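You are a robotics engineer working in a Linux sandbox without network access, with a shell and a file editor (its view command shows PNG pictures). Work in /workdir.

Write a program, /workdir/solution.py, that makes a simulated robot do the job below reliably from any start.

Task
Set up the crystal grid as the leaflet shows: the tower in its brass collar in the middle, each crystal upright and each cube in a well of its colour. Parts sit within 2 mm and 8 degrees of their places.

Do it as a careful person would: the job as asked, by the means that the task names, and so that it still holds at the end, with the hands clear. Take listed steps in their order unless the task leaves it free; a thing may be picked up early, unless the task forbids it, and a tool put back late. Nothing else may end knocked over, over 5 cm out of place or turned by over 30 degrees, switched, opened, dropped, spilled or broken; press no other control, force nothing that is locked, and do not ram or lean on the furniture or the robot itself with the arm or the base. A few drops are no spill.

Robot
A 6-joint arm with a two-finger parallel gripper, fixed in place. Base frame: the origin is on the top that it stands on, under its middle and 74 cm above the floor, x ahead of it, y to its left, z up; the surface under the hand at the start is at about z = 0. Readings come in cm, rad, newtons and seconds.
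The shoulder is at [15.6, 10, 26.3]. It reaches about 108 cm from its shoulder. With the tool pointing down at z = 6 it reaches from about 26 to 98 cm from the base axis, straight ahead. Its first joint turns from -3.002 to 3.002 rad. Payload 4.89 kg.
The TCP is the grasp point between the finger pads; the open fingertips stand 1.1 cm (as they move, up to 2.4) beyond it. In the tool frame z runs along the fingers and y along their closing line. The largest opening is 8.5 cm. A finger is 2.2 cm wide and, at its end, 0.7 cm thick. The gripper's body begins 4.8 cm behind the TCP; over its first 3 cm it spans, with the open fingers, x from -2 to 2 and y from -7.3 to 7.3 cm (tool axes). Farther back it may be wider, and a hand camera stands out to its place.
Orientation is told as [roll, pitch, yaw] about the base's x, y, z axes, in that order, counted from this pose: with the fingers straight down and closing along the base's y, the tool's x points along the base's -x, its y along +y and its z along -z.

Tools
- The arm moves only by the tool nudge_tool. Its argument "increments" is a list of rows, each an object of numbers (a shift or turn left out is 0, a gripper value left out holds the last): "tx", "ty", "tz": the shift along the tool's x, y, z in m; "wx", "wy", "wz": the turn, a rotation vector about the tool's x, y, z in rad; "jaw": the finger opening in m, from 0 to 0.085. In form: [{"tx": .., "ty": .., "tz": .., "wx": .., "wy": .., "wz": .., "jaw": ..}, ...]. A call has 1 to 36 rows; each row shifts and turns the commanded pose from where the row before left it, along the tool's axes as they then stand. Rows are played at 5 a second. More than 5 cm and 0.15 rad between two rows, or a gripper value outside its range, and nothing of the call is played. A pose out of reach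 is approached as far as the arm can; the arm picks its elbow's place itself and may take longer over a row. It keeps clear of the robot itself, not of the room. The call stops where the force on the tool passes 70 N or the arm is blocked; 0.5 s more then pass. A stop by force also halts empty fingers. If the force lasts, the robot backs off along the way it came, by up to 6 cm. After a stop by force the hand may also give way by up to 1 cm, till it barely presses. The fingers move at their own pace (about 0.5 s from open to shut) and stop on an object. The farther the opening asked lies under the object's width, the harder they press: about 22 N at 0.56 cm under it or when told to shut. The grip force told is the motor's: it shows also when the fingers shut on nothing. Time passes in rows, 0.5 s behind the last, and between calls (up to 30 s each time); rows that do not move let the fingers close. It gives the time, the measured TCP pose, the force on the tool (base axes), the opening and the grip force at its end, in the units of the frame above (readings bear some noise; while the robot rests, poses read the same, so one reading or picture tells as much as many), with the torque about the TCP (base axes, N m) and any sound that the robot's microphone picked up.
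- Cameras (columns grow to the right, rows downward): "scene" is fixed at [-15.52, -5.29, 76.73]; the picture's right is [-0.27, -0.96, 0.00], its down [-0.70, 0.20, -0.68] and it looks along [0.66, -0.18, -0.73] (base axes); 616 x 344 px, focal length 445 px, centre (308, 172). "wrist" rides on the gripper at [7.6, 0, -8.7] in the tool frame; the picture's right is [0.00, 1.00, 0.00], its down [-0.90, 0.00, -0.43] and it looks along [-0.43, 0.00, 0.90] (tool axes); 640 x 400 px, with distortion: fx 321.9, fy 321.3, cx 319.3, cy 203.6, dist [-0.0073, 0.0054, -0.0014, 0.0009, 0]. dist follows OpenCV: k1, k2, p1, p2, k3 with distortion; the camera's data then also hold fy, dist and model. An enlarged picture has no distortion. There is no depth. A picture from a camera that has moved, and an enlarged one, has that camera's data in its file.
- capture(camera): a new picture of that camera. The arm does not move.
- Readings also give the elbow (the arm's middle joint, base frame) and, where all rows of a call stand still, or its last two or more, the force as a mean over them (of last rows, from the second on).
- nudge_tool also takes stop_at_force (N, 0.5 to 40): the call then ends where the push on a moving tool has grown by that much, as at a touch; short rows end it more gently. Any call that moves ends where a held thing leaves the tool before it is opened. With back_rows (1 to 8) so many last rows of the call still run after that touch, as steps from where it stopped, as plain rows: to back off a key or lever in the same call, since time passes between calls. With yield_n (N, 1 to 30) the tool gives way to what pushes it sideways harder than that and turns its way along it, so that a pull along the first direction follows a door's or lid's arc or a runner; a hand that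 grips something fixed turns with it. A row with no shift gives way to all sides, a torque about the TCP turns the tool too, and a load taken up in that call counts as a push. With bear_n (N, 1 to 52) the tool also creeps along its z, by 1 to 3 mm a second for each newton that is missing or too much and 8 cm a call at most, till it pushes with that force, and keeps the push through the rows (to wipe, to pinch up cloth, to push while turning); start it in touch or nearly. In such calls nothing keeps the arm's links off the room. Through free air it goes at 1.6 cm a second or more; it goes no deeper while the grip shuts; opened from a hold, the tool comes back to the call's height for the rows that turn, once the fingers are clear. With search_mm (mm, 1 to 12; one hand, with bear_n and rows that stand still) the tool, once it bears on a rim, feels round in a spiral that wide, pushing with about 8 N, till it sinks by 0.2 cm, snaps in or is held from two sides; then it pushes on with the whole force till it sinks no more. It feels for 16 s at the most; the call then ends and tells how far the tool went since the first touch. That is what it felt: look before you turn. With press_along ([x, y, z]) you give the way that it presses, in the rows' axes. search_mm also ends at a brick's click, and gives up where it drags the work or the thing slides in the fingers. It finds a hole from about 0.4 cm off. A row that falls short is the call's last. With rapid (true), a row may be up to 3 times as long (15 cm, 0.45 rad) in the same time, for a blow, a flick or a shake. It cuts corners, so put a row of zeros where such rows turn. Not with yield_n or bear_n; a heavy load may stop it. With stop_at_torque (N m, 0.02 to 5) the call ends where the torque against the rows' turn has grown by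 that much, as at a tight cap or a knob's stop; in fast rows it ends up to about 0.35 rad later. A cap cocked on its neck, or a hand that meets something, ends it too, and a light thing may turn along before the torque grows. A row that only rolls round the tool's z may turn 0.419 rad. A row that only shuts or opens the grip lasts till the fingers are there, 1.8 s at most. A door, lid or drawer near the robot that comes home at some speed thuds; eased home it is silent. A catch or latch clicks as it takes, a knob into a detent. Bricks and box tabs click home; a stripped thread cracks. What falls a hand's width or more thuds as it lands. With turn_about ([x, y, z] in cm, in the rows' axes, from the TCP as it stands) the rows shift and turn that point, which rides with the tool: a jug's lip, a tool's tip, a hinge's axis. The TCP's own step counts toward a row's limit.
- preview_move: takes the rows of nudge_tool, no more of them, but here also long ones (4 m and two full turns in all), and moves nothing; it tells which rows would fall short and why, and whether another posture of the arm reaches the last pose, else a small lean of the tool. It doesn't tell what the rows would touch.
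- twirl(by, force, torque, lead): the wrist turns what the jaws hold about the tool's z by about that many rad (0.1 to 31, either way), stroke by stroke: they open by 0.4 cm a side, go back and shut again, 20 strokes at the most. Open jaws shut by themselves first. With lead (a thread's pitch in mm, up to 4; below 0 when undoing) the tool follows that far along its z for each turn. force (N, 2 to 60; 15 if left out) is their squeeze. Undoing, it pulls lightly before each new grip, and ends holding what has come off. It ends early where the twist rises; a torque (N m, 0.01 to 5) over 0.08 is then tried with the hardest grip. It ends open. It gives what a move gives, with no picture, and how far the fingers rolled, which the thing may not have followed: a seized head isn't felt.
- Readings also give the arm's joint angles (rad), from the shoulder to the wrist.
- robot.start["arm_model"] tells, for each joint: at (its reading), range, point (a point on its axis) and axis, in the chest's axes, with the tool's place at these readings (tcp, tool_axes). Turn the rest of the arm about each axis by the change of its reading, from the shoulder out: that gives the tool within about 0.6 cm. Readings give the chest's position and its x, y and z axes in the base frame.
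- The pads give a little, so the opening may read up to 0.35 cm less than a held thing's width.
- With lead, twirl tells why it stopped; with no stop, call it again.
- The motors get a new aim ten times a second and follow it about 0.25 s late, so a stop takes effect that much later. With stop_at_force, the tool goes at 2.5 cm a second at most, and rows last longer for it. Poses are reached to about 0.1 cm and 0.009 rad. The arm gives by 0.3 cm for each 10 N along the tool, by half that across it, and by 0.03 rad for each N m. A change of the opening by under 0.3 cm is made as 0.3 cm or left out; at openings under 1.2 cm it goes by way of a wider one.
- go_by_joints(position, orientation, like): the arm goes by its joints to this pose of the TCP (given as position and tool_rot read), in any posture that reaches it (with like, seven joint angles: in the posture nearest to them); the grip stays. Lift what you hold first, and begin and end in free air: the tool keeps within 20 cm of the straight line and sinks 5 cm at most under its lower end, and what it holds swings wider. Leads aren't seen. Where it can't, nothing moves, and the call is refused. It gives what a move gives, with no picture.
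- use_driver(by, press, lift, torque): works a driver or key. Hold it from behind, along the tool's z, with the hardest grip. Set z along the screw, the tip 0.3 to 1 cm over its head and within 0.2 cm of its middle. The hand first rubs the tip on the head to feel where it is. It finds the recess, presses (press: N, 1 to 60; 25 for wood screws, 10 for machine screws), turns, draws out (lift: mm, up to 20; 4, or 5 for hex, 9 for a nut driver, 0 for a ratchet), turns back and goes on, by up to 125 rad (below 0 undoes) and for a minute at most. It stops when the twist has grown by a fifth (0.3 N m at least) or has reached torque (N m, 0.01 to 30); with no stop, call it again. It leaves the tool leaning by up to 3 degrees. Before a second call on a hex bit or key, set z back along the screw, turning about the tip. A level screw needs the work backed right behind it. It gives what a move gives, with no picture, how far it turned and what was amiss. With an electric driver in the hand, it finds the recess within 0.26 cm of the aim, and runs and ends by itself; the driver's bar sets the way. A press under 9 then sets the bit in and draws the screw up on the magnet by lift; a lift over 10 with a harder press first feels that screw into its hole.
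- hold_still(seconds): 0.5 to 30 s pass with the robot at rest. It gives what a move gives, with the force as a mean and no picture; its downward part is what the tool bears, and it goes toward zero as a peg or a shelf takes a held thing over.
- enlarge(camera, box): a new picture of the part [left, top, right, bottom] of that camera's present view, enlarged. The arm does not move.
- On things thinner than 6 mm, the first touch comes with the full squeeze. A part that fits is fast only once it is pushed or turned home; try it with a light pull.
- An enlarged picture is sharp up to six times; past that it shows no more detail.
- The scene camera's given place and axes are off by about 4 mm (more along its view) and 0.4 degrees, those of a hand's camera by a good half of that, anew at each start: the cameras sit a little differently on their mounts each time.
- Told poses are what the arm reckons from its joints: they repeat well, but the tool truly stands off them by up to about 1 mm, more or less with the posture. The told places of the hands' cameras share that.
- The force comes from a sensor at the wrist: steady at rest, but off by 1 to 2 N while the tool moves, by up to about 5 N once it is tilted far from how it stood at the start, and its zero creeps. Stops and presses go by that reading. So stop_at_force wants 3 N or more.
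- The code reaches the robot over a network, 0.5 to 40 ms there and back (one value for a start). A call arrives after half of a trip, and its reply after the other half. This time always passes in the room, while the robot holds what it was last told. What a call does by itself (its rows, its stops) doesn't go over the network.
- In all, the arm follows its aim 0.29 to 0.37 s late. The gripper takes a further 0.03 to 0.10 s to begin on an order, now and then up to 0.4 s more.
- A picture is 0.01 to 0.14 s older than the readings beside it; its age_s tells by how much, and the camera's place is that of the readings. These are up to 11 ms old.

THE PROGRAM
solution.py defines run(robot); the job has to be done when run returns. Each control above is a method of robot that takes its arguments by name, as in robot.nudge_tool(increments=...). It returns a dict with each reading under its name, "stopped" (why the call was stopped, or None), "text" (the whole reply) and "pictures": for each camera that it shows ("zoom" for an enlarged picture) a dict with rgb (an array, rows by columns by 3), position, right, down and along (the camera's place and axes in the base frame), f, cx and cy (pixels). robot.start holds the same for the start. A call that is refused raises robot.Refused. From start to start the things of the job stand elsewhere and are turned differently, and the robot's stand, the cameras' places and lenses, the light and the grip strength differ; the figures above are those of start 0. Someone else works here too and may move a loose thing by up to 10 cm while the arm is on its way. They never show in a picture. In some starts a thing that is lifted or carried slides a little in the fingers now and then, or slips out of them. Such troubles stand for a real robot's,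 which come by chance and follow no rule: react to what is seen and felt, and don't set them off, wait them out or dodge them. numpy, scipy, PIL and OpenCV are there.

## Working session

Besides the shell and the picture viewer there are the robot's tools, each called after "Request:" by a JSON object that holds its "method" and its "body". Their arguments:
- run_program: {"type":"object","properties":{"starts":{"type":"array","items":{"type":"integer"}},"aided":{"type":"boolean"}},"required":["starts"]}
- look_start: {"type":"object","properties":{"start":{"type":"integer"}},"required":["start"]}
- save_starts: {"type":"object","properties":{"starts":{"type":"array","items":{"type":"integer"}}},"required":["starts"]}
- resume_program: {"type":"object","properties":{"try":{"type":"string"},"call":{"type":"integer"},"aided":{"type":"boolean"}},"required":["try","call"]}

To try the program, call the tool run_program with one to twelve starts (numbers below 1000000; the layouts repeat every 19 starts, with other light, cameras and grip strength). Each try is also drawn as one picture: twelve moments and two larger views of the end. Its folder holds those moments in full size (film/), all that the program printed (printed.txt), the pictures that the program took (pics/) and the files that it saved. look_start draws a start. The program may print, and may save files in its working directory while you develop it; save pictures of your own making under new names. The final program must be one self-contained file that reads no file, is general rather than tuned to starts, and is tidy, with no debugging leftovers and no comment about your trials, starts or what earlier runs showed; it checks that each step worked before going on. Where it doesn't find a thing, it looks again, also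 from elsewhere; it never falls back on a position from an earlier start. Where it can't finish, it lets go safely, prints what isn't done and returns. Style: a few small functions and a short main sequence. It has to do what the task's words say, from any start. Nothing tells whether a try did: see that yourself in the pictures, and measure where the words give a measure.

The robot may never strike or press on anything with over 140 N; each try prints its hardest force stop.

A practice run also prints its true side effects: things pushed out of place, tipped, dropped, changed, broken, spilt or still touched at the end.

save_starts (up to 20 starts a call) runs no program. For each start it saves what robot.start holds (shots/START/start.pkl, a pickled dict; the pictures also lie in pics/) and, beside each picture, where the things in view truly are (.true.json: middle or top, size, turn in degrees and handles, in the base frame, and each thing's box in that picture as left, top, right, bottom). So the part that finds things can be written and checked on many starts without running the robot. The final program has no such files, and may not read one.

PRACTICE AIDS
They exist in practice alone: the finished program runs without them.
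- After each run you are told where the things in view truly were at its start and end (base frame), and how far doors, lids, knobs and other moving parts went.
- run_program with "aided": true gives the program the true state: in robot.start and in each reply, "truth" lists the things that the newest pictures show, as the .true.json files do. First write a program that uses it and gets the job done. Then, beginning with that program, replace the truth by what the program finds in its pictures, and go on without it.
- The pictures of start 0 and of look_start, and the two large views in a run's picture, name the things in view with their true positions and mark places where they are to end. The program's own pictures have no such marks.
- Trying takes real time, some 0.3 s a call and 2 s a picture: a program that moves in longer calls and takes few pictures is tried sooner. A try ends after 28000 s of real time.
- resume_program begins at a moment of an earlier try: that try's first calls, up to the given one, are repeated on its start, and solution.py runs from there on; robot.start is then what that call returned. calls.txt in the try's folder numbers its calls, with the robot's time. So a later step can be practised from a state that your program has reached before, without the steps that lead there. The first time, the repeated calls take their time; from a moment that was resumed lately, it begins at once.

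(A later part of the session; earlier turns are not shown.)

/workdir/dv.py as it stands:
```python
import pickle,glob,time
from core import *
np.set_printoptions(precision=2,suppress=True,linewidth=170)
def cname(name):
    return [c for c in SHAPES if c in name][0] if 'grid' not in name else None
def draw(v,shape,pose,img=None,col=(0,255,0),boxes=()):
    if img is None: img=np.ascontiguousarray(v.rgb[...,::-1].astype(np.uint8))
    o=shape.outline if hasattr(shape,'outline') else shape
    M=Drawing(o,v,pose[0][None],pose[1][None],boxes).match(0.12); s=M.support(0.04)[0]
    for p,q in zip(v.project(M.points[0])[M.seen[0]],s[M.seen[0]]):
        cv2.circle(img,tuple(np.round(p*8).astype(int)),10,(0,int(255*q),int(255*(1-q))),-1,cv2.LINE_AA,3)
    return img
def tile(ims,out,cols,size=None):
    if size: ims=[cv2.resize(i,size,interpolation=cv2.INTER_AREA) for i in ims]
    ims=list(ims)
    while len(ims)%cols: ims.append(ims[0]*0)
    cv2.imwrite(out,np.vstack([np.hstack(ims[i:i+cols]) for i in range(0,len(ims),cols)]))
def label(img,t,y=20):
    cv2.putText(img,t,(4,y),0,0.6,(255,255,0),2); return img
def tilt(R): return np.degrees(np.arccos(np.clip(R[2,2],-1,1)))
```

```bash
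cd /workdir && cat src/60_arm.py src/70_plan.py
```

```text
# ---------------------------------------------------------------- moving

class Trouble(Exception):
    """A step did not work out; what is known of the parts has to be checked before going on."""


class Arm:
    """Moves the tool by poses in the base frame. aim is the pose last commanded, tool the one measured."""

    def __init__(self, robot):
        self.robot = robot
        self.read(robot.start)
        self.aim, self.opening = self.tool, 8.5

    def read(self, reply):
        self.tool = np.array(reply['position'], float), Rotation.from_euler('xyz', reply['tool_rot']).as_matrix() @ DOWN
        self.width, self.force = reply['grip_width'], np.array(reply['ft_force'], float)

    def rows(self, poses):
        steps = [compose(inverse(a), b) for a, b in zip([self.aim] + poses, poses)]
        return [dict(zip(('tx', 'ty', 'tz', 'wx', 'wy', 'wz'),
                         np.r_[shift / 100, Rotation.from_matrix(twist).as_rotvec()].tolist())) for shift, twist in steps]

    def can_follow(self, poses):
        stride = len(poses) // 36 + 1
        try:
            reply = self.robot.preview_move(increments=self.rows(poses[::-stride][::-1]))
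        except self.robot.Refused:
            return False
        return 'fall short' not in reply['text']

    def follow(self, poses, step=4.9, opening=None, **guard):
        """Goes through the poses. Tells whether it got to the last, without a stop."""
        poses = [pose for a, b in zip([self.aim] + poses, poses) for pose in straight(a, b, step)]
        poses += poses[-1:] or [self.aim]
        stopped = False
        while poses and not stopped:
            rows = self.rows(poses[:36])
            if opening is not None:
                rows[0]['jaw'], self.opening = opening / 100, opening
            reply = self.robot.nudge_tool(increments=rows, **guard)
            self.read(reply)
            self.aim, poses, stopped = poses[:36][-1], poses[36:], bool(reply['stopped'])
        if not stopped and self.is_off(0.2):
            self.read(self.robot.hold_still(seconds=0.5))
        if stopped or self.is_off(0.8):
            self.aim = self.tool
            return False
        if not guard:
            drift = Rotation.from_matrix(self.aim[1].T @ self.tool[1]).as_rotvec()
            self.aim = self.aim[0] + 0.5 * (self.tool[0] - self.aim[0]), self.aim[1] @ turn(0.3 * drift)
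        return True

    def is_off(self, by):
        return np.linalg.norm(self.tool[0] - self.aim[0]) + 5 * angle_between(self.tool[1], self.aim[1]) > by

    def grip(self, opening):
        self.opening = opening
        self.read(self.robot.nudge_tool(increments=[{'jaw': opening / 100}, {'tz': 0.0}]))


def raised(pose, by):
    return pose[0] + Z * by, pose[1]


def backed(tool, by):
    return tool[0] - tool[1][:, 2] * by, tool[1]


# ---------------------------------------------------------------- choosing grasps

HOVER = 9.0
TILTS = np.array([0, 12, -12, 24, -24, 35, -35, 45, -45, 55, -55]) * DEG
LYING_TILTS = np.array([90, -90, 70, -70, 110, -110, 128, -128]) * DEG


def grasp(shape, tilt, skew, foot):
    """The tool in a part's frame: tilted about its closing line, that line skewed from a flat's normal,
    and the fingers ending foot above the part's base."""
    rotation = turn(Z * (skew - np.pi / 2)) @ DOWN @ turn(Y * tilt)
    middle = Z * (foot + 0.8 * max(np.cos(tilt), 0) + 1.1 * abs(np.sin(tilt)) - shape.height / 2)
    return middle - rotation[:, 2] * (fingertip(shape.width) - 0.8), rotation


def crowding(gap):
    return 4 * max(1.2 - gap, 0) ** 2


class Pick:
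    """One way to take a part: hold is the tool in the part's frame, width what the fingers will read."""

    def __init__(self, world, part, hold, width):
        self.part, self.hold, self.width, self.cost = part, hold, width, np.inf
        first = self.tool()
        steep, up = -first[1][2, 2], first[1][2] * (1, 0, 1)
        if steep < 0.55 or (first[1] @ CAMERA_AXIS)[2] > -0.45:
            return
        if any(np.linalg.norm(first[0] - bump[0]) < 3 and angle_between(first[1], bump[1]) < 0.35 for bump in world.bumps):
            return
        for room in 1.6, 0.9:
            tips = to_world(first, np.vstack([hand_points(w)[are_tips(hand_points(w))] for w in (width, width + room)]))
            short = max(np.max(0.22 + world.ground.height(tips, 0.25) - tips[:, 2]), 0) / np.linalg.norm(up)
            tool = to_world(first, unit(up) * short), first[1]
            if short > 0.7 or not all(Posture(backed(tool, by)).possible(0.5) for by in (0, HOVER)):
                continue
            gap = min(world.clearance([backed(tool, by) for by in (0, 2, 4.5, HOVER)], width + room, but=part),
                      world.clearance([raised(tool, by) for by in (0, 2, 5)], width, but=part))
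            cost = crowding(gap) + 2.5 * np.arccos(min(steep, 1)) + 0.7 * (room < 1) + short
            if gap > 0.15 and cost < self.cost:
                self.cost, self.opening, self.hold = cost, width + room, compose(inverse(part.pose), tool)
            if gap > 0.6:
                break

    def tool(self):
        return compose(self.part.pose, self.hold)


def picks(world, part, tilts, skews, foot, ways):
    """The grasps that have room, the cheapest first. ways are the turns after which the part takes the same grasp."""
    shape = part.shape
    found = [Pick(world, part, compose((np.zeros(3), way), grasp(shape, tilt, skew, foot)),
                  shape.width / (1 if shape.round else np.cos(skew)))
             for tilt in tilts for skew in skews for way in ways]
    return sorted((pick for pick in found if pick.cost < np.inf), key=lambda pick: pick.cost)


def placing_cost(world, part, tool):
    """How awkward it is to set a part down and let go with the tool there; infinite where it can't be done."""
    if tool[1][2, 2] > -0.55 or not all(Posture(pose).possible(0.5) for pose in (tool, raised(tool, 9), backed(tool, 6))):
        return np.inf
    way = [tool, raised(tool, 2), raised(tool, 5), backed(tool, 3), backed(tool, 6)]
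    gap = world.clearance(way, part.shape.width + 1, but=part)
    return crowding(gap) + 2.5 * np.arccos(min(-tool[1][2, 2], 1)) if gap > 0.2 else np.inf


def swing(a, b):
    """The cost of the time that the hand takes to turn from one pose to another."""
    return 0.25 * abs(Posture(a).roll - Posture(b).roll)


class Plan:
    """Take a part and bring it to goal, which is its seat in well, or a free spot if there is no well."""

    def __init__(self, cost, pick, goal, well=None):
        self.cost, self.pick, self.goal, self.well = cost, pick, goal, well


def priced(world, tool, options, goals):
    """The plans that join one of these picks with one of these goals (pose, well, extra cost)."""
    plans, costs = [], {}
    for pick, (goal, well, extra) in itertools.product(options, goals):
        place = compose(goal, pick.hold)
        key = tuple(np.r_[place[0], place[1].ravel()].round(2))
        if key not in costs:
            costs[key] = placing_cost(world, pick.part, place)
        if costs[key] < np.inf:
            cost = pick.cost + costs[key] + extra + swing(tool, pick.tool()) + swing(pick.tool(), place)
            plans.append(Plan(cost, pick, goal, well))
    return sorted(plans, key=lambda plan: plan.cost)[:12]


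def plans_for_wells(world, part, wells, tool, any_face=False):
    """Ways to bring a part straight into one of the wells; with any_face, a cube with the face up that is up now."""
    shape, plans = part.shape, []
    skews = np.array([0, 20, 40]) * DEG if shape.round else [0]
    foot = 3.0 if shape is TOWER else wells[0].depth + 0.3
    top = part.pose[1].T @ nearest_turn(part.pose[1], CUBE_TURNS, np.eye(3)) if any_face else np.eye(3)
    goals = [(compose(world.seat(well), (np.zeros(3), spin @ top.T)), well, 0) for well in wells
             if world.is_free(well, part) for spin in shape.spins]
    for tilts in TILTS[:1], TILTS[1:5], TILTS[5:]:
        plans += priced(world, tool, picks(world, part, tilts, skews, foot, top @ shape.spins), goals)
        if any(plan.cost < 3 for plan in plans):
            break
    return sorted(plans, key=lambda plan: plan.cost)


def free_spots(world, part, away=0.0):
    """Level places with room round them, well within reach; the handiest first."""
    ground = world.ground
    grid = np.array([(x, y, 0.0) for x in np.arange(-32, 33, 2) for y in np.arange(-30, 9, 2)])
    spots = to_world(ground.board, grid) * (1, 1, 0)
    room = 1.5 + part.shape.radius
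    good = (ground.height(spots, room) == ground.height(spots, -room)) & (gap_to_boxes(STAND, spots) > 14)
    good &= np.linalg.norm((spots - ground.plate[0])[:, :2], axis=1) > PLATE_RADIUS + room + 2
    good &= np.abs(np.linalg.norm(spots - SHOULDER * X, axis=1) - 56) < 22
    distance = np.linalg.norm((spots - part.pose[0])[:, :2], axis=1)
    nearest = np.min([np.linalg.norm((spots - other.pose[0])[:, :2], axis=1) for other in world.parts if other is not part]
                     + [np.full(len(spots), 14.0)], axis=0)
    good &= (nearest > 3 + room) & (distance >= away)
    order = np.argsort(np.where(good, 0.25 * distance - nearest, np.inf))[:good.sum()]
    chosen = []
    for spot in spots[order]:
        if len(chosen) < 4 and all(np.linalg.norm((spot - other)[:2]) > 7 for other in chosen):
            chosen.append(spot + Z * ground.height(spot))
    return chosen


def poses_on(spot, shape, rotation):
    """Poses of a part that rests on a spot, in this attitude but facing any way."""
    level = levelled(shape, rotation[None])[0][0]
    place = spot - Z * (shape.corners @ level[2]).min()
    return [(place, turn(Z * yaw) @ level) for yaw in np.arange(0, 360, 30) * DEG]


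def standing_picks(world, part):
    """The grasps in which a part can be stood on its base."""
    shape = part.shape
    found = picks(world, part, TILTS, np.array([0, 30]) * DEG if shape.sides == 6 else [0],
                  max(0.3, shape.height / 2 - 2.2), shape.spins)
    return [pick for pick in found if to_world(pick.hold, hand_points(pick.width + 1))[:, 2].min() > -shape.height / 2]


def plans_to_stand(world, part, tool, away=0.0):
    """Ways to stand a part upright on a free spot."""
    goals = [(pose, None, 0.3 * rank) for rank, spot in enumerate(free_spots(world, part, away))
             for pose in poses_on(spot, part.shape, np.eye(3))]
    return priced(world, tool, standing_picks(world, part)[:5], goals)


def plans_to_shift(world, part, tool, away):
    """Ways to lay a part, as it lies, on a free spot from which it can be stood up."""
    shape, goals = part.shape, []
    for rank, spot in enumerate(free_spots(world, part, away)[:3]):
        for pose in poses_on(spot, shape, part.pose[1]):
            then, parts = Part(part.colour, pose), world.parts
            world.parts = [other for other in parts if other is not part]
            goals += [(pose, None, 0.3 * rank + pick.cost) for pick in standing_picks(world, then)[:1]]
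            world.parts = parts
    skews = np.array([0, 30]) * DEG if shape.sides == 6 else [0]
    tilts, ways = (TILTS, CUBE_TURNS) if shape is CUBE else (np.r_[TILTS, LYING_TILTS], shape.spins)
    return priced(world, tool, picks(world, part, tilts, skews, max(0.3, shape.height / 2 - 1.6), ways)[:6], goals)


def plans_for(world, parts, wells, tool):
    """Ways to get on with filling these wells, the most direct first."""
    def into_wells(part, any_face=False):
        return plans_for_wells(world, part, [well for well in wells if well.colour == part.colour], tool, any_face)

    parts = sorted(parts, key=lambda part: (part.tries - 3 * world.on_plate(part), np.linalg.norm(part.pose[0] - world.ground.plate[0])))
    awkward = []
    for part in parts:
        plans = into_wells(part, part.shape is CUBE and part.tries > 3)
        awkward += plans
        yield from (plan for plan in plans if plan.cost < 4)
    lying = [part for part in parts if part.pose[1][2, 2] < 0.7]
    for part in lying:
        yield from plans_to_stand(world, part, tool)
    for part in lying:
        yield from plans_to_shift(world, part, tool, 4)
    yield from sorted(awkward, key=lambda plan: plan.cost)
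    for part in parts:
        yield from into_wells(part, True) if part.shape is CUBE else ()
        yield from plans_to_stand(world, part, tool, 6)
    for other in world.loose():
        if other.tries < 4 and (world.on_plate(other) or any(0 < np.linalg.norm(other.pose[0] - p.pose[0]) < 9 for p in parts)):
            yield from plans_to_stand(world, other, tool, 12)
            yield from plans_to_shift(world, other, tool, 12)
```

```bash
cd /workdir && cat src/80_job.py src/90_dev.py
```

```text
# ---------------------------------------------------------------- looking

class Job:
    """The robot, and what it knows."""

    def __init__(self, robot):
        self.robot, self.arm, self.world = robot, Arm(robot), None
        self.lens = View(robot.start['pictures']['wrist'])
        self.mount, self.cast = np.zeros(6), np.zeros(2)
        self.load = None
        self.eyes = []

    def picture(self, corners=None):
        corners = np.r_[0, 0, self.lens.size] if corners is None else corners
        reply = self.robot.enlarge(camera='wrist', box=[int(c) for c in corners])
        return View(reply['pictures']['zoom'], self.mount)

    def close_up(self, view, point, radius):
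        """An enlarged picture round a point of a whole one."""
        size, ratio = self.lens.size, self.lens.f / view.f
        half = np.minimum(np.array([1.6, 1]) * max(radius * view.scale(point) * ratio, size[1] / 12), size / 2)
        middle = np.clip(self.lens.centre + (view.project(point) - view.centre) * ratio, half, size - half)
        return self.picture(np.r_[middle - half, middle + half].round())

    def screens(self, parts=()):
        """The boxes that hide things from the hand's camera."""
        load = [(compose(self.arm.tool, self.load[1]), self.load[0].half)] if self.load else []
        fingers = hand_boxes(self.arm.width, self.arm.tool)[:-3]
        return self.world.ground.fixtures + fingers + load + [part.box() for part in parts]

    def route(self, goal, opening=None):
        opening = max(self.arm.width, opening or 0)
        ways = routes(self.world, self.arm.aim, goal, opening, self.load)
        return next((way for way in itertools.islice(ways, 4) if self.arm.can_follow(way + [goal])), None)

    def travel(self, goal, opening=None):
        way = self.route(goal, opening)
        if way is None or not self.arm.follow(way, opening=opening):
            raise Trouble('the hand did not get where it was to go')


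def look_at(job, point, distance, tilts=(0.2, 0), yaws=np.arange(0, 360, 15) * DEG):
    """Brings the hand's camera to face a point, from a side where it has not been lately."""
    sight = turn(Y * 0.17) @ CAMERA_AXIS
    options = []
    for yaw, (rank, tilt) in itertools.product(yaws, enumerate(tilts)):
        rotation = turn(Z * yaw) @ DOWN @ turn(Y * -tilt)
        eye = point - rotation @ sight * distance
        tool = eye - rotation @ CAMERA, rotation
        if Posture(tool).possible(2):
            cost = 4 * swing(job.arm.aim, tool) + 0.02 * np.linalg.norm(tool[0] - job.arm.aim[0]) + rank
            cost += sum(6 * np.exp(-np.sum((eye - old) ** 2) / 15 ** 2) for old in job.eyes)
            cost += 20 * behind(job.world.ground.fixtures, eye, point + 9 * np.array([X, -X, Y, -Y, 0 * Z])).mean()
            options.append((cost, eye, tool))
    for _, eye, tool in sorted(options, key=lambda option: option[0])[:12]:
        way = job.world.clearance([tool], 8.5) > 1.5 and job.route(tool, 8.5)
        if way and job.arm.follow(way, opening=8.5):
            job.eyes = job.eyes[-7:] + [eye]
            return True
    return False


def identify(job, view, point, hint, boxes):
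    """The part that lies round this point, if an enlarged picture plainly shows one."""
    zoom = job.close_up(view, point, 6.5 if hint == 'white' else 4.5)
    best = None, 3.5
    for shape in sorted((COLLAR, TOWER, CRYSTAL, CUBE), key=lambda shape: shape is not SHAPES[hint]):
        pose, evidence, share = fit_loose_part(shape, zoom, zoom.project(point), job.world.ground, boxes)
        colour = share > 0.68 and evidence > max(best[1], 12 * shape.round) and colour_of(shape, zoom, pose, job.cast)
        if colour:
            best = Part(colour, pose), evidence
            if colour == hint and share > 0.8:
                break
    return best[0]


def scan(job, anew=None):
    """Updates the loose parts from what the hand's camera shows now; anew is one to measure in any case."""
    world, view = job.world, job.picture()
    plain, odd, tints = foreground(view, world.ground, job.screens(), job.cast)
    doubtful = [anew] if anew in world.parts else []
    for part in world.loose():
        mask = silhouette(view, part.corners()) & plain
        spots = to_world(part.pose, part.shape.skin)
        in_sight = view.shows(spots) & ~behind(job.screens(p for p in world.parts if p is not part), view.eye, spots)
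        if part is not anew and in_sight.mean() > 0.85 and mask.sum() > 100 and odd[mask].mean() < 0.25:
            doubtful.append(part)
    world.lose(doubtful)
    for part in world.parts:
        odd &= ~silhouette(view, part.corners(), 0.4) if view.shows(part.pose[0], -100) else True
    leads = [(part.colour, part.pose[0]) for part in doubtful]
    leads += [(colour, view.at_height(pixel, 1.5 + world.ground.height(view.at_height(pixel, 2.0))))
              for colour, pixel in blobs(view, odd, tints)[:24]]
    found, tried = [], []
    for colour, point in leads:
        if behind([part.box() for part in found], view.eye, point[None] + unit(point - view.eye) * 5)[0]:
            continue
        if any(np.linalg.norm(point - other) < 1.2 for other in tried):
            continue
        tried.append(point)
        part = identify(job, view, point, colour, job.screens(found + [p for p in world.parts if p.well]))
        if part:
            world.add(part, found)
            found.append(part)
    return found


def search(job, first=None, rounds=1):
    """Looks over the table, from one side after another, till every part is accounted for."""
    board = job.world.ground.board
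    ends = sorted([(28, -5), (-28, -5)], key=lambda end: np.linalg.norm(to_world(board, np.r_[end, 0]) - job.arm.aim[0]))
    spots = ends + ends[::-1] + [(0, 0), (0, -24), (28, -26), (42, 8), (0, 4), (-42, 8), (-28, -26)]
    points = ([] if first is None else [first * (1, 1, 0) + Z]) + [to_world(board, np.r_[spot, -1.7]) for spot in spots]
    for point in points * rounds:
        if not job.world.missing():
            return
        if look_at(job, point, 38):
            scan(job)


def spot_plate(job):
    """The plate's rough pose from the scene camera or, looking round from high up, from the hand's."""
    views = [View(job.robot.start['pictures']['scene']), job.lens]
    for bearing in np.array([-35, 0, 35, -65, 0]) * DEG:
        pose, quality = max((search_plate(view, (45, 0), 75, 0.5) for view in views), key=lambda found: found[1])
        if quality > 0.6:
            return pose
        goal = heading(bearing) * 55 + Z * 45, turn(Z * bearing) @ DOWN
        way = way_over(job.arm.aim, goal, np.zeros((1, 3)), 45, True)
        if job.arm.can_follow(way):
            job.arm.follow(way, opening=8.5)
        views = [View(job.robot.capture(camera='scene')['pictures']['scene']), job.picture()]
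    raise Trouble('the plate was not found')


def measure_plate(job):
    """Finds the plate, and from three sides of it how the hand's camera truly sits and tints."""
    job.world = World(spot_plate(job))
    views, poses = [], []
    for k in range(8):
        plate = job.world.ground.plate
        start = np.arctan2(plate[0][1], plate[0][0]) - 0.3
        yaws = start + (1.6, 0, -1.6)[k % 3] + np.array([0, 0.3, -0.3])
        if look_at(job, plate[0], 29, (0,), yaws):
            view = job.picture()
            pose, share = lock_on_plate(view, search_plate(view, plate[0], 20, 0.3)[0], job.screens())
            if poses and np.linalg.norm(pose[0] - poses[-1][0]) > 1.5 and share > 0.5:
                views, poses = [], []
            if share > 0.5:
                views, poses = views + [view], poses + [pose]
        if len(views) == 3:
            break
    else:
        raise Trouble('the plate could not be measured')
    job.mount, plate = calibrate(views, poses)
    job.world = World(plate)
    bare = np.array([heading(a) * 14.5 for a in np.arange(0, 360, 2) * DEG if abs(np.sin(a)) < 0.8]) - Z * 1.8
    job.cast = np.median(np.vstack([tint(view.colours(to_world(plate, bare))[view.shows(to_world(plate, bare))])
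                                    for view in views]), axis=0) - BOARD_TINT
    job.eyes = []


def follow_plate(job, view):
    """Measures the plate again from where the hand is. Tells whether it is still where it was."""
    world = job.world
    old, boxes = world.ground.plate, job.screens(world.parts)
    pose, share = fit_plate(view, old, boxes, slack=(0.3, 0.3, 0.1, 0.003, 0.003, 0.01))
    if share < 0.5:
        pose, share = lock_on_plate(view, search_plate(view, old[0], 20, 0.3)[0], job.screens())
    if share < 0.5:
        return True
    world.ground.plate = new = pose[0], turn(Z * yaw_of(pose[1]))
    for part in world.parts:
        if part.well:
            part.pose = compose(new, compose(inverse(old), part.pose))
    return np.linalg.norm(new[0] - old[0]) + 10 * angle_between(new[1], old[1]) < 1


def check_seat(job, view, well):
    """Whether the right part sits in a well, by an enlarged picture; None if too little of it is in sight."""
    world, shape = job.world, SHAPES[well.colour]
    part = world.seated_in(well)
    seat = world.seat(well)
    if shape is CUBE:
        seat = seat[0], nearest_turn(seat[1], CUBE_TURNS, part.pose[1])
    sunk = box((-4, 4), (-4, 4), (-3, -0.03), compose(world.ground.plate, well.pose))
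    boxes = job.screens(other for other in world.parts if other is not part) + [sunk]
    if not view.shows(seat[0], 20) or Drawing(shape.outline, view, seat[0][None], seat[1][None], boxes).length.sum() < 7:
        return None
    zoom = job.close_up(view, seat[0], shape.radius + 1)
    starts = [(seat[0] + Z * up, turn(Z * yaw) @ seat[1]) for up in (0, 0.3, 0.6, 0.9) for yaw in (0, -0.12, 0.12)]
    pose, _, share = best_fit(shape, zoom, starts, (0.3, 0.3, 0.5, 0.1, 0.1, 0.2), boxes=boxes)
    shift, twist = compose(inverse(seat), pose)
    if share < 0.55 or np.hypot(*shift[:2]) > 0.22 or abs(shift[2]) > 0.3 or angle_between(twist, np.eye(3)) > 7 * DEG:
        return False
    part.pose = pose
    return True


def look_in_hand(job, view, lifted=True):
    """Measures how the load sits in the fingers: sideways while it still rests, and how far it slid once lifted.

    Tells whether the picture bears that out."""
    shape, held = job.load
    tool = job.arm.tool
    place, rotation = compose(tool, held)
    closing = tool[1][:, 1]
    ahead = unit(np.cross(closing, Z))
    axes = np.column_stack([ahead, closing, np.cross(ahead, closing)])
    on_corners = shape.sides == 6 and abs(np.sin(3 * np.arccos(np.clip(held[1][1, 0], -1, 1)))) > 0.2
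    spins = (0, 0.5, -0.5) if on_corners else (0,)
    if lifted:
        shifts, pitches = [-axes[:, 2] * slide for slide in (0, 0.3, -0.3, 0.6, 0.9, 1.3)], (0, 0.15, -0.15, 0.35, -0.35)
        slack = 0.015, 0.03, 0.4, 0.02, 0.05, 0.05
    else:
        shifts, pitches = [ahead * slide for slide in (0, 0.3, -0.3)], (0,)
        slack = 0.2, 0.1, 0.015, 0.01, 0.01, 0.05
    starts = [(place + shift, turn(closing * pitch) @ rotation @ turn(Z * spin))
              for shift in shifts for pitch in pitches for spin in spins]
    pose, _, share = best_fit(shape, view, starts, slack, axes, hand_boxes(job.arm.width + 0.1, tool)[:6])
    if share > 0.5:
        job.load = shape, compose(inverse(tool), pose)
    return share > 0.5


# ---------------------------------------------------------------- handling

def check_hold(job):
    """Raises Trouble if the fingers no longer hold the load."""
    shape = job.load[0]
    if not shape.width - 0.5 < job.arm.width < 1.2 * shape.width + 0.2:
        raise Trouble('the part is not in the fingers')


def take(job, plan):
    """Goes over the part, measures it again and grips it."""
    arm, world, pick = job.arm, job.world, plan.pick
    old = pick.part
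    job.travel(backed(pick.tool(), HOVER), pick.opening)
    near = [part for part in scan(job, old) if part.colour == old.colour and np.linalg.norm(part.pose[0] - old.pose[0]) < 1]
    if not near or angle_between(near[0].pose[1], old.pose[1]) > 0.25:
        raise Trouble('the part does not lie as it did')
    part = near[0]
    part.tries += 1
    pick = Pick(world, part, pick.hold, pick.width)
    if pick.cost == np.inf:
        raise Trouble('there is no room for the fingers')
    tool = pick.tool()
    arm.follow([backed(tool, HOVER - 1), backed(tool, 5)], opening=pick.opening)
    if not arm.follow([tool], step=0.5, stop_at_force=6):
        raise Trouble('the fingers met something')
    arm.grip(0)
    world.lose([part])
    place, rotation = compose(inverse(arm.tool), part.pose)
    job.load = part.shape, (place * (1, 0, 1), rotation if part.shape.round else inverse(pick.hold)[1])
    check_hold(job)
    look_in_hand(job, job.picture(), lifted=False)
    return part


def tool_for(job, goal):
    return compose(goal, inverse(job.load[1]))


def let_go(job):
    """Opens the fingers a little and draws them back along their length."""
    arm = job.arm
    arm.grip(min(max(arm.width, job.load[0].width if job.load else 0) + 1.0, 8.5))
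    job.load = None
    arm.follow([backed(arm.aim, 6)])


def insert(job, plan):
    """Lowers the load into its well. Tells whether it went in."""
    arm, world, well = job.arm, job.world, plan.well
    spin = world.seat(well)[1].T @ plan.goal[1]
    mouth = COLLAR.height if well.colour == 'white' else well.depth

    def home():
        return tool_for(job, compose(world.seat(well), (np.zeros(3), spin)))

    for _ in range(3):
        job.travel(raised(home(), mouth + 7))
        check_hold(job)
        view = job.picture()
        look_in_hand(job, view)
        if follow_plate(job, view):
            break
    nudge = np.zeros(3)
    for attempt in range(4):
        if world.clearance([home()], arm.width) < -0.1:
            return False
        arm.follow([(home()[0] + Z * max(arm.aim[0][2] - home()[0][2], mouth + 1), home()[1]), raised(home(), mouth + 1)])
        check_hold(job)
        view = job.picture()
        look_in_hand(job, view)
        follow_plate(job, view)
        tool = home()[0] + nudge, home()[1]
        arm.follow([raised(tool, mouth + 0.5)])
        before = arm.force
        arm.follow([raised(tool, -0.1)], step=0.15, stop_at_force=8 + 3 * attempt)
        check_hold(job)
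        if arm.tool[0][2] - tool[0][2] < mouth - 0.35:
            return True
        push = (arm.force - before) * (1, 1, 0)
        nudge = nudge + 0.1 * unit(push if np.linalg.norm(push) > 1.5 else heading(2.1 * attempt))
        arm.follow([raised(arm.aim, 1)])
    return False


def set_down(job, goal):
    """Lowers the load on a free spot till it touches."""
    job.travel(raised(tool_for(job, goal), 4))
    check_hold(job)
    look_in_hand(job, job.picture())
    shape, held = job.load
    rotation = job.arm.aim[1] @ held[1]
    goal = goal[0], levelled(shape, rotation[None])[0][0]
    tool = tool_for(job, goal)
    job.arm.follow([raised(tool, 3), raised(tool, 0.8)])
    job.arm.follow([raised(tool, -0.3)], step=0.12, stop_at_force=3.5)
    return compose(job.arm.tool, held)


def put_aside(job, part):
    """Sets the load down on a free spot, the way it is held."""
    rotation = job.arm.tool[1] @ job.load[1][1]
    part.pose = compose(job.arm.tool, job.load[1])
    for spot in free_spots(job.world, part):
        goal = poses_on(spot, part.shape, rotation)[0]
        if job.route(raised(tool_for(job, goal), 4)):
            return set_down(job, goal)
    raise Trouble('there is no free spot')


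def carry_out(job, plan):
    """Takes a part, puts it in its well or on its spot, and looks at the result."""
    part = take(job, plan)
    if plan.well and insert(job, plan):
        part.pose, part.well = (job.world.seat(plan.well)[0], job.arm.tool[1] @ job.load[1][1]), plan.well
    else:
        part.pose = put_aside(job, part) if plan.well else set_down(job, plan.goal)
    let_go(job)
    job.world.lost.remove(part)
    job.world.parts.append(part)
    job.arm.follow([backed(job.arm.aim, HOVER - 6)])
    if not part.well:
        scan(job, part)
    elif check_seat(job, job.picture(), part.well) is False:
        inspect(job, [part.well])


def inspect(job, wells):
    """Looks at filled wells from up to three sides; a part that is not seen to sit in its well counts as lost."""
    world = job.world
    doubtful = [well for well in wells if world.seated_in(well)]
    for _ in range(3):
        if doubtful and look_at(job, world.ground.plate[0], 30):
            view = job.picture()
            follow_plate(job, view)
            doubtful = [well for well in doubtful if not check_seat(job, view, well)]
    world.lose([part for part in world.parts if part.well in doubtful])


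def recover(job, trouble):
    """After a step that failed: frees the hand and finds what was lost."""
    arm = job.arm
    where = arm.tool[0]
    if job.load and arm.width > 1.5:
        arm.follow([raised(arm.aim, 1 - arm.aim[0][2])], step=0.3, stop_at_force=4)
    if job.load or arm.opening == 0:
        let_go(job)
    arm.follow([backed(arm.aim, 3)] if arm.aim[0][2] < 10 else [])
    search(job, where)


def fill(job, wells):
    """Fills the wells of one step of the leaflet."""
    world = job.world
    for _ in range(8 + 3 * len(wells)):
        empty = [well for well in wells if not world.seated_in(well)]
        if not empty:
            return
        search(job)
        plans = plans_for(world, world.loose([well.colour for well in empty]), empty, job.arm.aim)
        plan = next((plan for plan in plans if feasible(job, plan)), None)
        if plan is None:
            return
        try:
            carry_out(job, plan)
        except Trouble as trouble:
            recover(job, trouble)


def feasible(job, plan):
    """Whether there is a way for the whole plan, and the arm can follow it."""
    world, pick = job.world, plan.pick
    tool, place = pick.tool(), compose(plan.goal, pick.hold)
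    there = next(routes(world, job.arm.aim, backed(tool, HOVER), max(pick.opening, job.arm.width)), None)
    parts, world.parts = world.parts, [part for part in world.parts if part is not pick.part]
    onward = next(routes(world, tool, raised(place, 8), pick.width, (pick.part.shape, inverse(pick.hold))), None)
    world.parts = parts
    if there is None or onward is None:
        return False
    return job.arm.can_follow(there[::-4][::-1] + [tool] + onward[::-4][::-1] + [place, backed(place, HOVER)])


def run(robot):
    job = Job(robot)
    try:
        measure_plate(job)
    except Trouble as trouble:
        print(f'Nothing is done: {trouble}.')
        return
    for _ in range(3):
        for step in WELLS[:1], WELLS[1:2], WELLS[2:8], WELLS[8:]:
            fill(job, step)
        inspect(job, WELLS)
        empty = [well.colour for well in WELLS if not job.world.seated_in(well)]
        if not empty:
            return
    print('Not in their wells:', ', '.join(empty))


# ---- dev logging
import time as _t, pickle as _p, functools as _f, traceback as _tb
np.set_printoptions(precision=2, suppress=True, linewidth=200)
_S = dict(clock=0, log=[], pics=[], t0=_t.time())
def _log(*a):
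    _S['log'].append('%6.1f ' % _S['clock'] + ' '.join(str(x) for x in a))
def _ps(p):
    return '%s y%.0f t%.0f' % (p[0].round(2), yaw_of(p[1]) / DEG, np.arccos(np.clip(abs(p[1][2, 2]), 0, 1)) / DEG) + (' top%s' % p[1][:, 2].round(1) if abs(p[1][2, 2]) < 0.98 else '')
def _wrap(name, after=None, before=None, owner=None):
    fn = getattr(owner, name) if owner else globals()[name]
    @_f.wraps(fn)
    def w(*a, **k):
        b = before(*a, **k) if before else None
        r = fn(*a, **k)
        if after: after(r, b, *a, **k)
        return r
    setattr(owner, name, w) if owner else globals().__setitem__(name, w)
def _read(r, b, arm, reply):
    _S['clock'] = reply['clock']; _S['reply'] = reply
    if reply.get('stopped'): _log('   STOP', reply['stopped'][:60], arm.tool[0], 'F', arm.force, 'w', arm.width)
_wrap('read', _read, owner=Arm)
def _follow(r, b, arm, poses, step=4.9, opening=None, **g):
    if g or not r: _log('   follow', r, g, 'err', arm.tool[0] - poses[-1][0], 'F', arm.force - b, 'w', arm.width)
_wrap('follow', _follow, lambda arm, *a, **k: arm.force, owner=Arm)
_wrap('can_follow', lambda r, b, arm, poses: r or _log('   preview no', poses[-1][0]), owner=Arm)
def _truth(reply):
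    for t in reply.get('truth') or ():
        k = t['name'], round(t.get('tilt', 0) / 30)
        if 'cube' in t['name'] and _S.get(t['name']) != k: _S[t['name']] = k; _log('      truth', t['name'], t['centre'], 'tilt', t['tilt'])
    _S['truth'] = reply.get('truth')
    return reply
def _pic(r, b, job, corners=None):
    _S['view'] = r
    _S['pics'].append(dict(clock=_S['clock'], jpg=cv2.imencode('.jpg', r.rgb[..., ::-1].astype(np.uint8), [1, 95])[1], told=r.told, f=r.f, centre=r.centre, mount=job.mount, tool=job.arm.tool, width=job.arm.width, load=job.load and (job.load[0].height, job.load[1]), cast=job.cast, truth=_S.get('truth'),
        plate=job.world and job.world.ground.plate, board=job.world and job.world.ground.board, parts=job.world and [(p.colour, p.pose, p.well and WELLS.index(p.well)) for p in job.world.parts]))
def _n(): return '#%d' % (len(_S['pics']) - 1)
_wrap('picture', _pic, owner=Job)
def _bf(r, b, *a, **k): _S['fit'] = r
_wrap('best_fit', _bf)
_wrap('fit_loose_part', lambda r, b, sh, *a: _S.setdefault('fits', []).append('%.1f:%.0f/%.2f' % (sh.height, r[1], r[2])))
_wrap('identify', lambda r, b, job, view, point, hint, boxes: _log('   id', _n(), hint, point.round(1), '->', r and r.colour, r and _ps(r.pose), *_S.pop('fits')))
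_wrap('scan', lambda r, b, job, anew=None: _log('  scan', b, 'missing', job.world.missing() or ''), lambda *a: '#%d' % len(_S['pics']))
_wrap('look_at', lambda r, b, job, point, *a: _log('  look_at', point.round(), r, _ps(job.arm.tool)))
_wrap('measure_plate', lambda r, b, job: _log('plate', _ps(job.world.ground.plate), 'mount', job.mount[:3], job.mount[3:] * 100, 'cast', job.cast))
_wrap('fit_plate', lambda r, b, *a, **k: _S.__setitem__('ps', r[1]))
_wrap('follow_plate', lambda r, b, job, view: _log('   plate', _n(), r, job.world.ground.plate[0] - b[0], '%.3f sh %.2f' % (angle_between(b[1], job.world.ground.plate[1]), _S['ps'])), lambda job, view: job.world.ground.plate)
_wrap('look_in_hand', lambda r, b, job, view, lifted=1: _log('   hand' if lifted else '   grip', _n(), r, job.load[1][0] - b[0], Rotation.from_matrix(job.load[1][1] @ b[1].T).as_rotvec() / DEG, 'ev %.1f sh %.2f' % _S['fit'][1:], 'w', job.arm.width), lambda job, view, lifted=1: job.load[1])
def _cs(r, b, job, view, well):
    d = compose(inverse(b), _S['fit'][0]) if r is not None else None
    _log('   seat', _n(), well.colour, r, *([] if r is None else [d[0], Rotation.from_matrix(d[1]).as_rotvec() / DEG, 'ev %.1f sh %.2f' % _S['fit'][1:]]))
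_wrap('check_seat', _cs, lambda job, view, well: job.world.seat(well))
_wrap('carry_out', None, lambda job, plan: _log('PLAN', plan.pick.part.colour, _ps(plan.pick.part.pose), 'well' if plan.well else 'SPOT', plan.goal[0].round(1), 'cost %.1f/%.1f' % (plan.cost, plan.pick.cost), 'pick', _ps(plan.pick.tool()), 'place', _ps(compose(plan.goal, plan.pick.hold)), 'open', plan.pick.opening))
_wrap('take', lambda r, b, job, plan: _log('  took', r.colour, 'w', job.arm.width))
_wrap('insert', lambda r, b, job, plan: _log('  insert', r))
_wrap('recover', None, lambda job, t: _log('TROUBLE', t))
_run = run
def run(robot):
    class Spy:
        def __getattr__(self, name):
            v = getattr(robot, name)
            return (lambda **k: _truth(v(**k))) if name == 'enlarge' else v
    try:
        _run(Spy())
    except BaseException:
        _log(_tb.format_exc()); print(_tb.format_exc()[-600:])
    finally:
        open('log.txt', 'w').write('\n'.join(_S['log']) + '\n'); _p.dump(_S['pics'], open('pics.pkl', 'wb'))
        print('sim %.0f real %.0f cpu %.0f pics %d troubles %d spots %d' % (_S['clock'], _t.time() - _S['t0'], _t.process_time(), len(_S['pics']), sum('TROUBLE' in l for l in _S['log']), sum('SPOT' in l for l in _S['log'])))
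```

```bash
cd /workdir && cat ed.py rp.py t_seat.py t_hand.py t_ins.py; ls runs runs/008_start5
```

```text
def sub(f,a,b,n=1):
    f='src/'+[x for x in __import__('os').listdir('src') if x.startswith(f)][0]
    s=open(f).read(); assert s.count(a)>=1,(f,a); open(f,'w').write(s.replace(a,b) if n==0 else s.replace(a,b,n))
def func(f,name,text):
    import re,os
    f='src/'+[x for x in os.listdir('src') if x.startswith(f)][0]
    s=open(f).read()
    m=re.search(r'^( *)def %s\(.*?(?=\n\n+\1[^ \n]|\n\n\n|\n*\Z)'%name,s,re.S|re.M); assert m,name
    open(f,'w').write(s[:m.start()]+text.strip('\n')+s[m.end():])
from dv import *
def load(run): return pickle.load(open('runs/%s/pics.pkl'%run,'rb'))
def view(e):
    img=cv2.imdecode(e['jpg'],1)
    p,A=e['told']
    return View(dict(rgb=img[...,::-1],f=e['f'],cx=e['centre'][0],cy=e['centre'][1],position=p,right=A[:,0],down=A[:,1],along=A[:,2]),e['mount'])
def show(run,ns,out='view/a.png',cols=2,size=None):
    L=load(run); tile([label(cv2.imdecode(L[n]['jpg'],1),'#%d %.0fs'%(n,L[n]['clock'])) for n in ns],out,cols,size or (640,397))
if __name__=='__main__':
    import sys
    ns=[int(a) for a in sys.argv[2:]]
    show(sys.argv[1],ns,cols=2 if len(ns)<5 else 3,size=None if len(ns)<5 else (480,298))
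from rp import *
import re,sys
def judge(shape,zoom,seat,boxes):
    fitA=best_fit(shape,zoom,[(seat[0],turn(Z*yaw)@seat[1]) for yaw in (0,-0.04,0.04)],(0.012,0.012,0.008,0.004,0.004,0.03),boxes=boxes)
    leans=[turn(heading(a)*lean) for lean in (0.2,0.4) for a in yaw_of(seat[1])+np.arange(shape.sides)*2*np.pi/shape.sides]
    starts=[(seat[0]+Z*up,seat[1]) for up in (0.3,0.6,0.9)]
    foot=seat[0]-Z*shape.height/2
    starts+=[(foot+Z*(shape.width/2*np.linalg.norm(R[2,:2]))+R@(seat[0]-foot),R@seat[1]) for R in leans]
    P,T=fit_outline(shape.outline,zoom,*map(np.array,zip(*starts)),FINE,(0.05,0.05,0.05,0.03,0.03,0.1),boxes=boxes)
    ev,sh=rate(shape,zoom,P,T,boxes)
    off=(np.linalg.norm(P-seat[0],axis=1)>0.2)|(T[:,2,2]<np.cos(0.12)) if shape is not CUBE else (np.linalg.norm(P-seat[0],axis=1)>0.2)|(np.abs(T[:,2]).max(1)<np.cos(0.12))
    return fitA, ev[off].max(initial=-9)
res=[]
for run in sys.argv[1:]:
    L=load(run)
    for l in open('runs/%s/log.txt'%run):
        m=re.search(r'seat #(\d+) (\w+) (True|False)',l)
        if not m: continue
        e=L[int(m[1])]; v=view(e); W=World(e['plate'])
        for c,p,w in e['parts']:
            q=Part(c,p); q.well=None if w is None else WELLS[w]; W.parts.append(q)
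        part=min([p for p in W.parts if p.well and p.colour==m[2]],key=lambda p:np.linalg.norm(v.project(p.pose[0])-v.size/2)); well=part.well; shape=part.shape
        seat=W.seat(well)
        if shape is CUBE: seat=seat[0],nearest_turn(seat[1],CUBE_TURNS,part.pose[1])
        sunk=box((-4,4),(-4,4),(-3,-0.03),compose(W.ground.plate,well.pose))
        boxes=W.ground.fixtures+hand_boxes(e['width'],e['tool'])[:-3]+[p.box() for p in W.parts if p is not part]+[sunk]
        (pose,ev,sh),alt=judge(shape,v,seat,boxes)
        (_,ev2,sh2),alt2=judge(shape,v,raised(seat,-0.35),boxes)
        obl=np.degrees(np.arccos(unit(v.eye-seat[0])[2]))
        res.append((run,m[1],m[2],shape.height,ev,sh,alt,ev2,sh2,alt2,obl,np.linalg.norm(pose[0]-seat[0]),np.linalg.norm(v.eye-seat[0])))
pickle.dump(res,open('seat.pkl','wb'))
for h in (1.6,8.4,4.9,2.2):
    r=np.array([x[4:] for x in res if abs(x[3]-h)<0.01]); q=[0,2,10,50,90,100]
    print(h,len(r),'share',np.percentile(r[:,1],q),'margin',np.percentile(r[:,0]-r[:,2],q),'moved',np.percentile(r[:,7],q),'\n    raised: share',np.percentile(r[:,4],q),'margin',np.percentile(r[:,3]-r[:,5],q))
for x in res:
    if x[5]<0.6 or x[4]-x[6]<-0.7: print(x[:3],np.array(x[4:]))
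from rp import *
import re,sys
for run in sys.argv[1:]:
    L=load(run); lines=open('runs/%s/log.txt'%run).read().split('\n'); g=None; k=0
    for l in lines:
        m=re.search(r'(grip|hand) #(\d+) (\w+) \[(.*?)\] \[(.*?)\]',l)
        if not m: continue
        e=L[int(m[2])]; d=np.array(m[4].split(),float); r=np.array(m[5].split(),float)
        tr=''
        if e.get('truth'):
            t=min(e['truth'],key=lambda t:np.linalg.norm(np.array(t['centre'])-e['tool'][0]-1.5*e['tool'][1][:,2]))
            loc=to_local(e['tool'],np.array(t['centre']))
            if m[1]=='grip': g=loc
            tr='true move %s tilt %s %s'%(loc-g,t['tilt'],t['name'][:12]); big=np.linalg.norm(loc-g)>0.2
        else: big=False
        k+=1
        if big or np.linalg.norm(d)>0.17 or np.linalg.norm(r)>3 or m[3]!='True': print(run,l[:125].strip(),tr)
    print(run,k)
from rp import *
import re,sys
rows=[]
for run in sys.argv[1:]:
    L=load(run); lines=open('runs/%s/log.txt'%run).read().split('\n')
    tp=[t for e in L for t in (e['truth'] or []) if 'plate' in t['name']][-1]; TP=(np.r_[tp['centre'][:2],2.7],turn(Z*tp['yaw']*DEG))
    out=[]
    for i,l in enumerate(lines):
        m=re.search(r"follow (\w+) \{'stop_at_force': 8\} err \[(.*?)\]",l)
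        if not m: continue
        err=np.array(m[2].split(),float)
        n=int(re.search(r'#(\d+)',[x for x in lines[:i] if ' hand #' in x][-1])[1]); e=L[n]; nxt=L[n+1]
        t=min(e['truth'],key=lambda t:np.linalg.norm(np.array(t['centre'])-e['tool'][0]-1.5*e['tool'][1][:,2]))
        bel=compose(e['tool'],e['load'][1])[0]
        dp=np.array(t['centre'])-bel
        w=min(WELLS,key=lambda w:np.linalg.norm((to_world(TP,w.pose[0])-bel)[:2]))
        dw=to_world(TP,w.pose[0])-to_world(nxt['plate'],w.pose[0])
        off=(dp-dw+err)*(1,1,0); R=e['tool'][1]
        bad=err[2]>0.3
        out.append(np.r_[(off@R)[:2],bad,(dp@R),(dw@R)[:2],(err*(1,1,0)@R)[:2]])
        if bad: print(run,t['name'][:8],'off(tool)',(off@R)[:2],'part',dp@R,'well',(dw@R)[:2],'arm',(err*(1,1,0)@R)[:2])
    out=np.array(out); print(run,'mean',out.mean(0),'\n     sd',out.std(0), 'mount',L[-1]['mount'][:3]); rows.append(out)
r=np.vstack(rows); d=np.hypot(r[:,0],r[:,1]); print('ok',np.percentile(d[r[:,2]==0],[10,50,90]),'bad',np.percentile(d[r[:,2]==1],[10,50,90])); print(r.mean(0),r.std(0))
runs:
002_start0
003_start13
004_start11
005_start11
005_start2
005_start6
006_start0
006_start1
006_start10
006_start12
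006_start14
006_start17
006_start18
006_start4
006_start5
006_start8
007_start0
007_start3
008_start1
008_start11
008_start17
008_start2
008_start4
008_start5
008_start6
008_start9
009_start1

runs/008_start5:
calls.txt
film
film.png
log.txt
pics
pics.pkl
printed.txt
solution.py
```

```bash
cd /workdir && cat t_plan.py; cat runs/008_start1/log.txt | cut -c1-210 | head -70
```

```text
from dv import *
import sys
POS=pickle.load(open('poses.pkl','rb')); C=pickle.load(open('calib.pkl','rb'))
class FA:
    width=8.5
    def can_follow(s,p): return True
class J: pass
for f,(m,P) in C.items():
    L=pickle.load(open(f,'rb')); W=World(P)
    for e in L:
        if e['tag']=='near':
            t=e['target']; c=cname(t['name']); v=View(e['pic'],m); W.add(Part(c,fit_loose_part(SHAPES[c],v,v.project(np.array(t['centre'])),W.ground)[0]))
    j=J(); j.world=W; j.arm=FA(); j.arm.aim=(P[0]+Z*20,DOWN); out=[]; t0=time.time()
    for step in WELLS[:1], WELLS[1:2], WELLS[2:8], WELLS[8:]:
        for _ in range(12):
            empty=[w for w in step if not W.seated_in(w)]
            if not empty: break
            pl=next((p for p in plans_for(W,W.loose([w.colour for w in empty]),empty,j.arm.aim) if feasible(j,p)),None)
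            if pl is None: out.append('NOPLAN '+str([w.colour for w in empty])); break
            pt=pl.pick.part; place=compose(pl.goal,pl.pick.hold); ti=180-tilt(pl.pick.tool()[1])
            if pl.cost>2.5 or not pl.well: out.append('%s%s %.1f t%.0f/%.0f'%(pt.colour,'' if pl.well else ' SPOT',pl.cost,ti,180-tilt(place[1])))
            pt.pose=pl.goal; pt.well=pl.well; j.arm.aim=backed(place,HOVER); j.arm.width=pt.shape.width+1
    print(f[9:-8],'%.0fs'%(time.time()-t0),out)
   3.0   look_at [ 48. -34.   3.] True [ 48.34 -34.18  21.91] y-141 t0
   3.0       truth red stone cube [15.7, -26.3, 2.0] tilt 0
   3.0       truth orange stone cube [85.8, -23.9, 1.1] tilt 0
   3.0       truth yellow stone cube [72.0, -37.9, 2.0] tilt 0
   3.0       truth green stone cube [79.0, -24.2, 2.0] tilt 0
   3.0       truth teal stone cube [29.9, -21.5, 2.0] tilt 0
   3.0       truth blue stone cube [24.7, -37.7, 2.0] tilt 0
   7.1   look_at [ 48. -34.   3.] True [ 48.37 -33.77  21.91] y110 t0
  10.8   look_at [ 48. -34.   3.] True [ 48.73 -33.95  21.97] y19 t0
  10.8 plate [ 48.54 -34.03   2.7 ] y180 t0 mount [-0.19  0.04 -0.01] [0.27 0.1  0.05] cast [-0.01 -0.  ]
  13.8   look_at [ 77. -29.   1.] True [ 82.38 -23.37  27.77] y45 t11
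  13.8    id #4 white [ 76.3 -38.8   2.4] -> white [ 77.46 -37.05   5.12] y60 t0 8.4:15/0.91
  13.8    id #5 orange [ 85.9 -24.    1.5] -> orange [ 85.82 -24.03   1.11] y6 t0 2.2:11/0.94
  13.8    id #6 pink [ 63.6 -38.8   2.4] -> pink [ 64.5  -38.24   3.36] y8 t0 4.9:10/0.92
  13.8    id #7 green [ 79.  -24.3   2.4] -> green [ 79.   -24.29   2.01] y13 t0 2.2:9/0.85
  13.8    id #8 purple [ 85.6 -33.3   1.5] -> purple [ 85.65 -33.08   2.46] y10 t0 4.9:11/0.93
  13.8    id #9 purple [ 64.  -24.8   2.4] -> purple [ 64.6  -24.71   3.35] y37 t0 4.9:11/0.89
  13.8    id #10 yellow [ 72.  -37.7   2.4] -> yellow [ 71.92 -37.98   2.01] y1 t0 2.2:11/0.93
  13.8   scan #3 missing {'brass', 'blue', 'pink', 'teal', 'purple', 'red'}
  19.6   look_at [ 21. -29.   1.] True [ 28.78 -28.77  27.72] y-0 t11
  19.6    id #12 brass [ 19.7 -37.    2.4] -> brass [ 19.46 -37.04   1.81] y59 t0 1.6:28/0.90
  19.6    id #13 pink [  9.6 -37.4   1.5] -> pink [  8.76 -37.53   1.03] y-156 t90 top[-1.  -0.1  0. ] 4.9:12/0.93
  19.6    id #14 pink [ 22.6 -30.6   2.4] -> pink [ 22.96 -30.55   3.36] y17 t0 4.9:10/0.91
  19.6    id #15 blue [ 24.5 -37.7   2.4] -> blue [ 24.61 -37.79   2.01] y66 t0 2.2:10/0.91
  19.6    id #16 red [ 15.8 -26.4   2.4] -> red [ 15.68 -26.32   2.01] y83 t0 2.2:9/0.94
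  19.6    id #17 teal [ 29.8 -21.5   2.4] -> teal [ 29.92 -21.61   2.  ] y21 t0 2.2:9/0.87
  19.6    id #18 purple [ 32.8 -37.3   2.4] -> purple [ 33.03 -36.93   3.35] y62 t0 4.9:9/0.83
  19.6   scan #11 missing 
  19.6 PLAN brass [ 19.46 -37.04   1.81] y59 t0 well [ 48.5 -34.    2.9] cost 0.3/0.0 pick [ 19.46 -37.03   3.99] y9 t0 place [ 48.54 -34.03   5.08] y70 t0 open 6.58
  24.3    id #20 brass [ 19.5 -37.    1.8] -> brass [ 19.54 -37.04   1.76] y120 t0 1.6:29/0.93
  24.3   scan #19 missing 
  29.0    follow True {'stop_at_force': 6} err [ 0.01 -0.   -0.03] F [-1.   0.6 -0.5] w 6.59
  31.0    grip #21 True [0.02 0.01 0.  ] [-0.03  0.09 -0.05] ev 24.6 sh 0.82 w 5.0
  31.0   took brass w 5.0
  34.4    hand #22 True [-0.    0.04 -0.01] [-0.15  0.28  0.06] ev 23.1 sh 0.81 w 5.0
  34.4    plate #22 True [0.   0.   0.03] 0.000 sh 0.95
  36.3    hand #23 True [-0.   -0.    0.01] [ 0.12 -0.35  0.07] ev 23.2 sh 0.79 w 5.0
  36.3    plate #23 True [0.01 0.   0.01] 0.000 sh 0.95
  40.5    follow True {'stop_at_force': 8} err [ 0.03 -0.03  0.09] F [-0.3  0.6  3. ] w 5.0
  40.5   insert True
  44.6    seat #25 brass True [-0.05  0.06  0.08] [ 0.56 -0.3   0.04] ev 23.2 sh 0.90
  44.6 PLAN white [ 77.46 -37.05   5.12] y60 t0 well [ 48.6 -34.1   6.3] cost 0.1/0.0 pick [ 77.45 -37.05   6.24] y90 t0 place [ 48.6  -34.08   7.45] y90 t0 open 4.800000000000001
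  47.2    id #27 white [ 77.5 -37.1   5.1] -> white [ 77.53 -37.03   5.1 ] y-0 t0 8.4:12/0.93
  47.2   scan #26 missing 
  52.1    follow True {'stop_at_force': 6} err [-0.01 -0.05  0.1 ] F [-0.8  0.4  0.7] w 4.81
  53.8    grip #28 True [0.03 0.09 0.  ] [ 0.12 -0.   -0.01] ev 10.0 sh 0.88 w 3.21
  53.8   took white w 3.21
  57.0    hand #29 True [0.   0.   0.33] [-0.06  0.33 -0.17] ev 11.1 sh 0.90 w 3.21
  57.0    plate #29 True [-0.01 -0.02  0.01] 0.000 sh 0.95
  58.6    hand #30 True [-0.   -0.03 -0.01] [ 0.09 -0.1  -0.31] ev 11.9 sh 0.88 w 3.21
  58.6    plate #30 True [-0.   -0.01 -0.01] 0.000 sh 0.95
  62.1    STOP stopped in row 9: the force on the tool changed by as much a [ 48.54 -34.15   9.26] F [-0.5  0.8 -0.3] w 3.21
  62.1    follow False {'stop_at_force': 8} err [0.02 0.04 1.48] F [-0.9  0.7  1.6] w 3.21
  64.3    hand #31 True [-0.    0.03  0.04] [0.01 0.02 0.91] ev 11.5 sh 0.87 w 3.21
  64.3    plate #31 True [0.02 0.01 0.  ] 0.000 sh 0.95
  68.0    STOP stopped in row 10: the force on the tool changed by as much  [ 48.6  -34.16   9.13] F [ 0.3  0.1 -1.3] w 3.21
  68.0    follow False {'stop_at_force': 11} err [-0.01  0.01  1.32] F [-0.3  0.2  0.4] w 3.21
  68.0   insert True
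  71.7    seat #33 white True [-0.02  0.02 -0.02] [-0.19 -0.06 -0.98] ev 10.5 sh 0.94
  71.7 PLAN purple [ 33.03 -36.93   3.35] y62 t0 well [ 42.5 -34.    4.3] cost 0.3/0.0 pick [ 33.03 -36.92   4.49] y32 t0 place [ 42.55 -34.01   5.43] y30 t0 open 3.6
  74.5    id #35 purple [ 33.  -36.9   3.4] -> purple [ 33.15 -36.84   3.36] y2 t0 4.9:9/0.89
  74.5   scan #34 missing 
  79.2    follow True {'stop_at_force': 6} err [ 0.06  0.01 -0.  ] F [-0.4 -0.1  0.5] w 3.65
  80.5    grip #36 True [-0.01  0.03  0.  ] [-0.09  0.05  1.58] ev 6.6 sh 0.73 w 2.0
  80.5   took purple w 2.0
  82.4    hand #37 True [-0.   -0.    0.09] [-0.16  0.12  0.49] ev 6.1 sh 0.74 w 2.0
  82.4    plate #37 True [-0.02 -0.02 -0.02] 0.000 sh 0.95
  84.1    hand #38 True [ 0.    0.01 -0.03] [-0.09  0.35  0.46] ev 5.6 sh 0.74 w 2.0
  84.1    plate #38 True [0.02 0.   0.03] 0.000 sh 0.94
  87.6    STOP stopped in row 9: the force on the tool changed by as much a [ 42.58 -33.98   6.02] F [ 0.   0.5 -1.1] w 2.0
```

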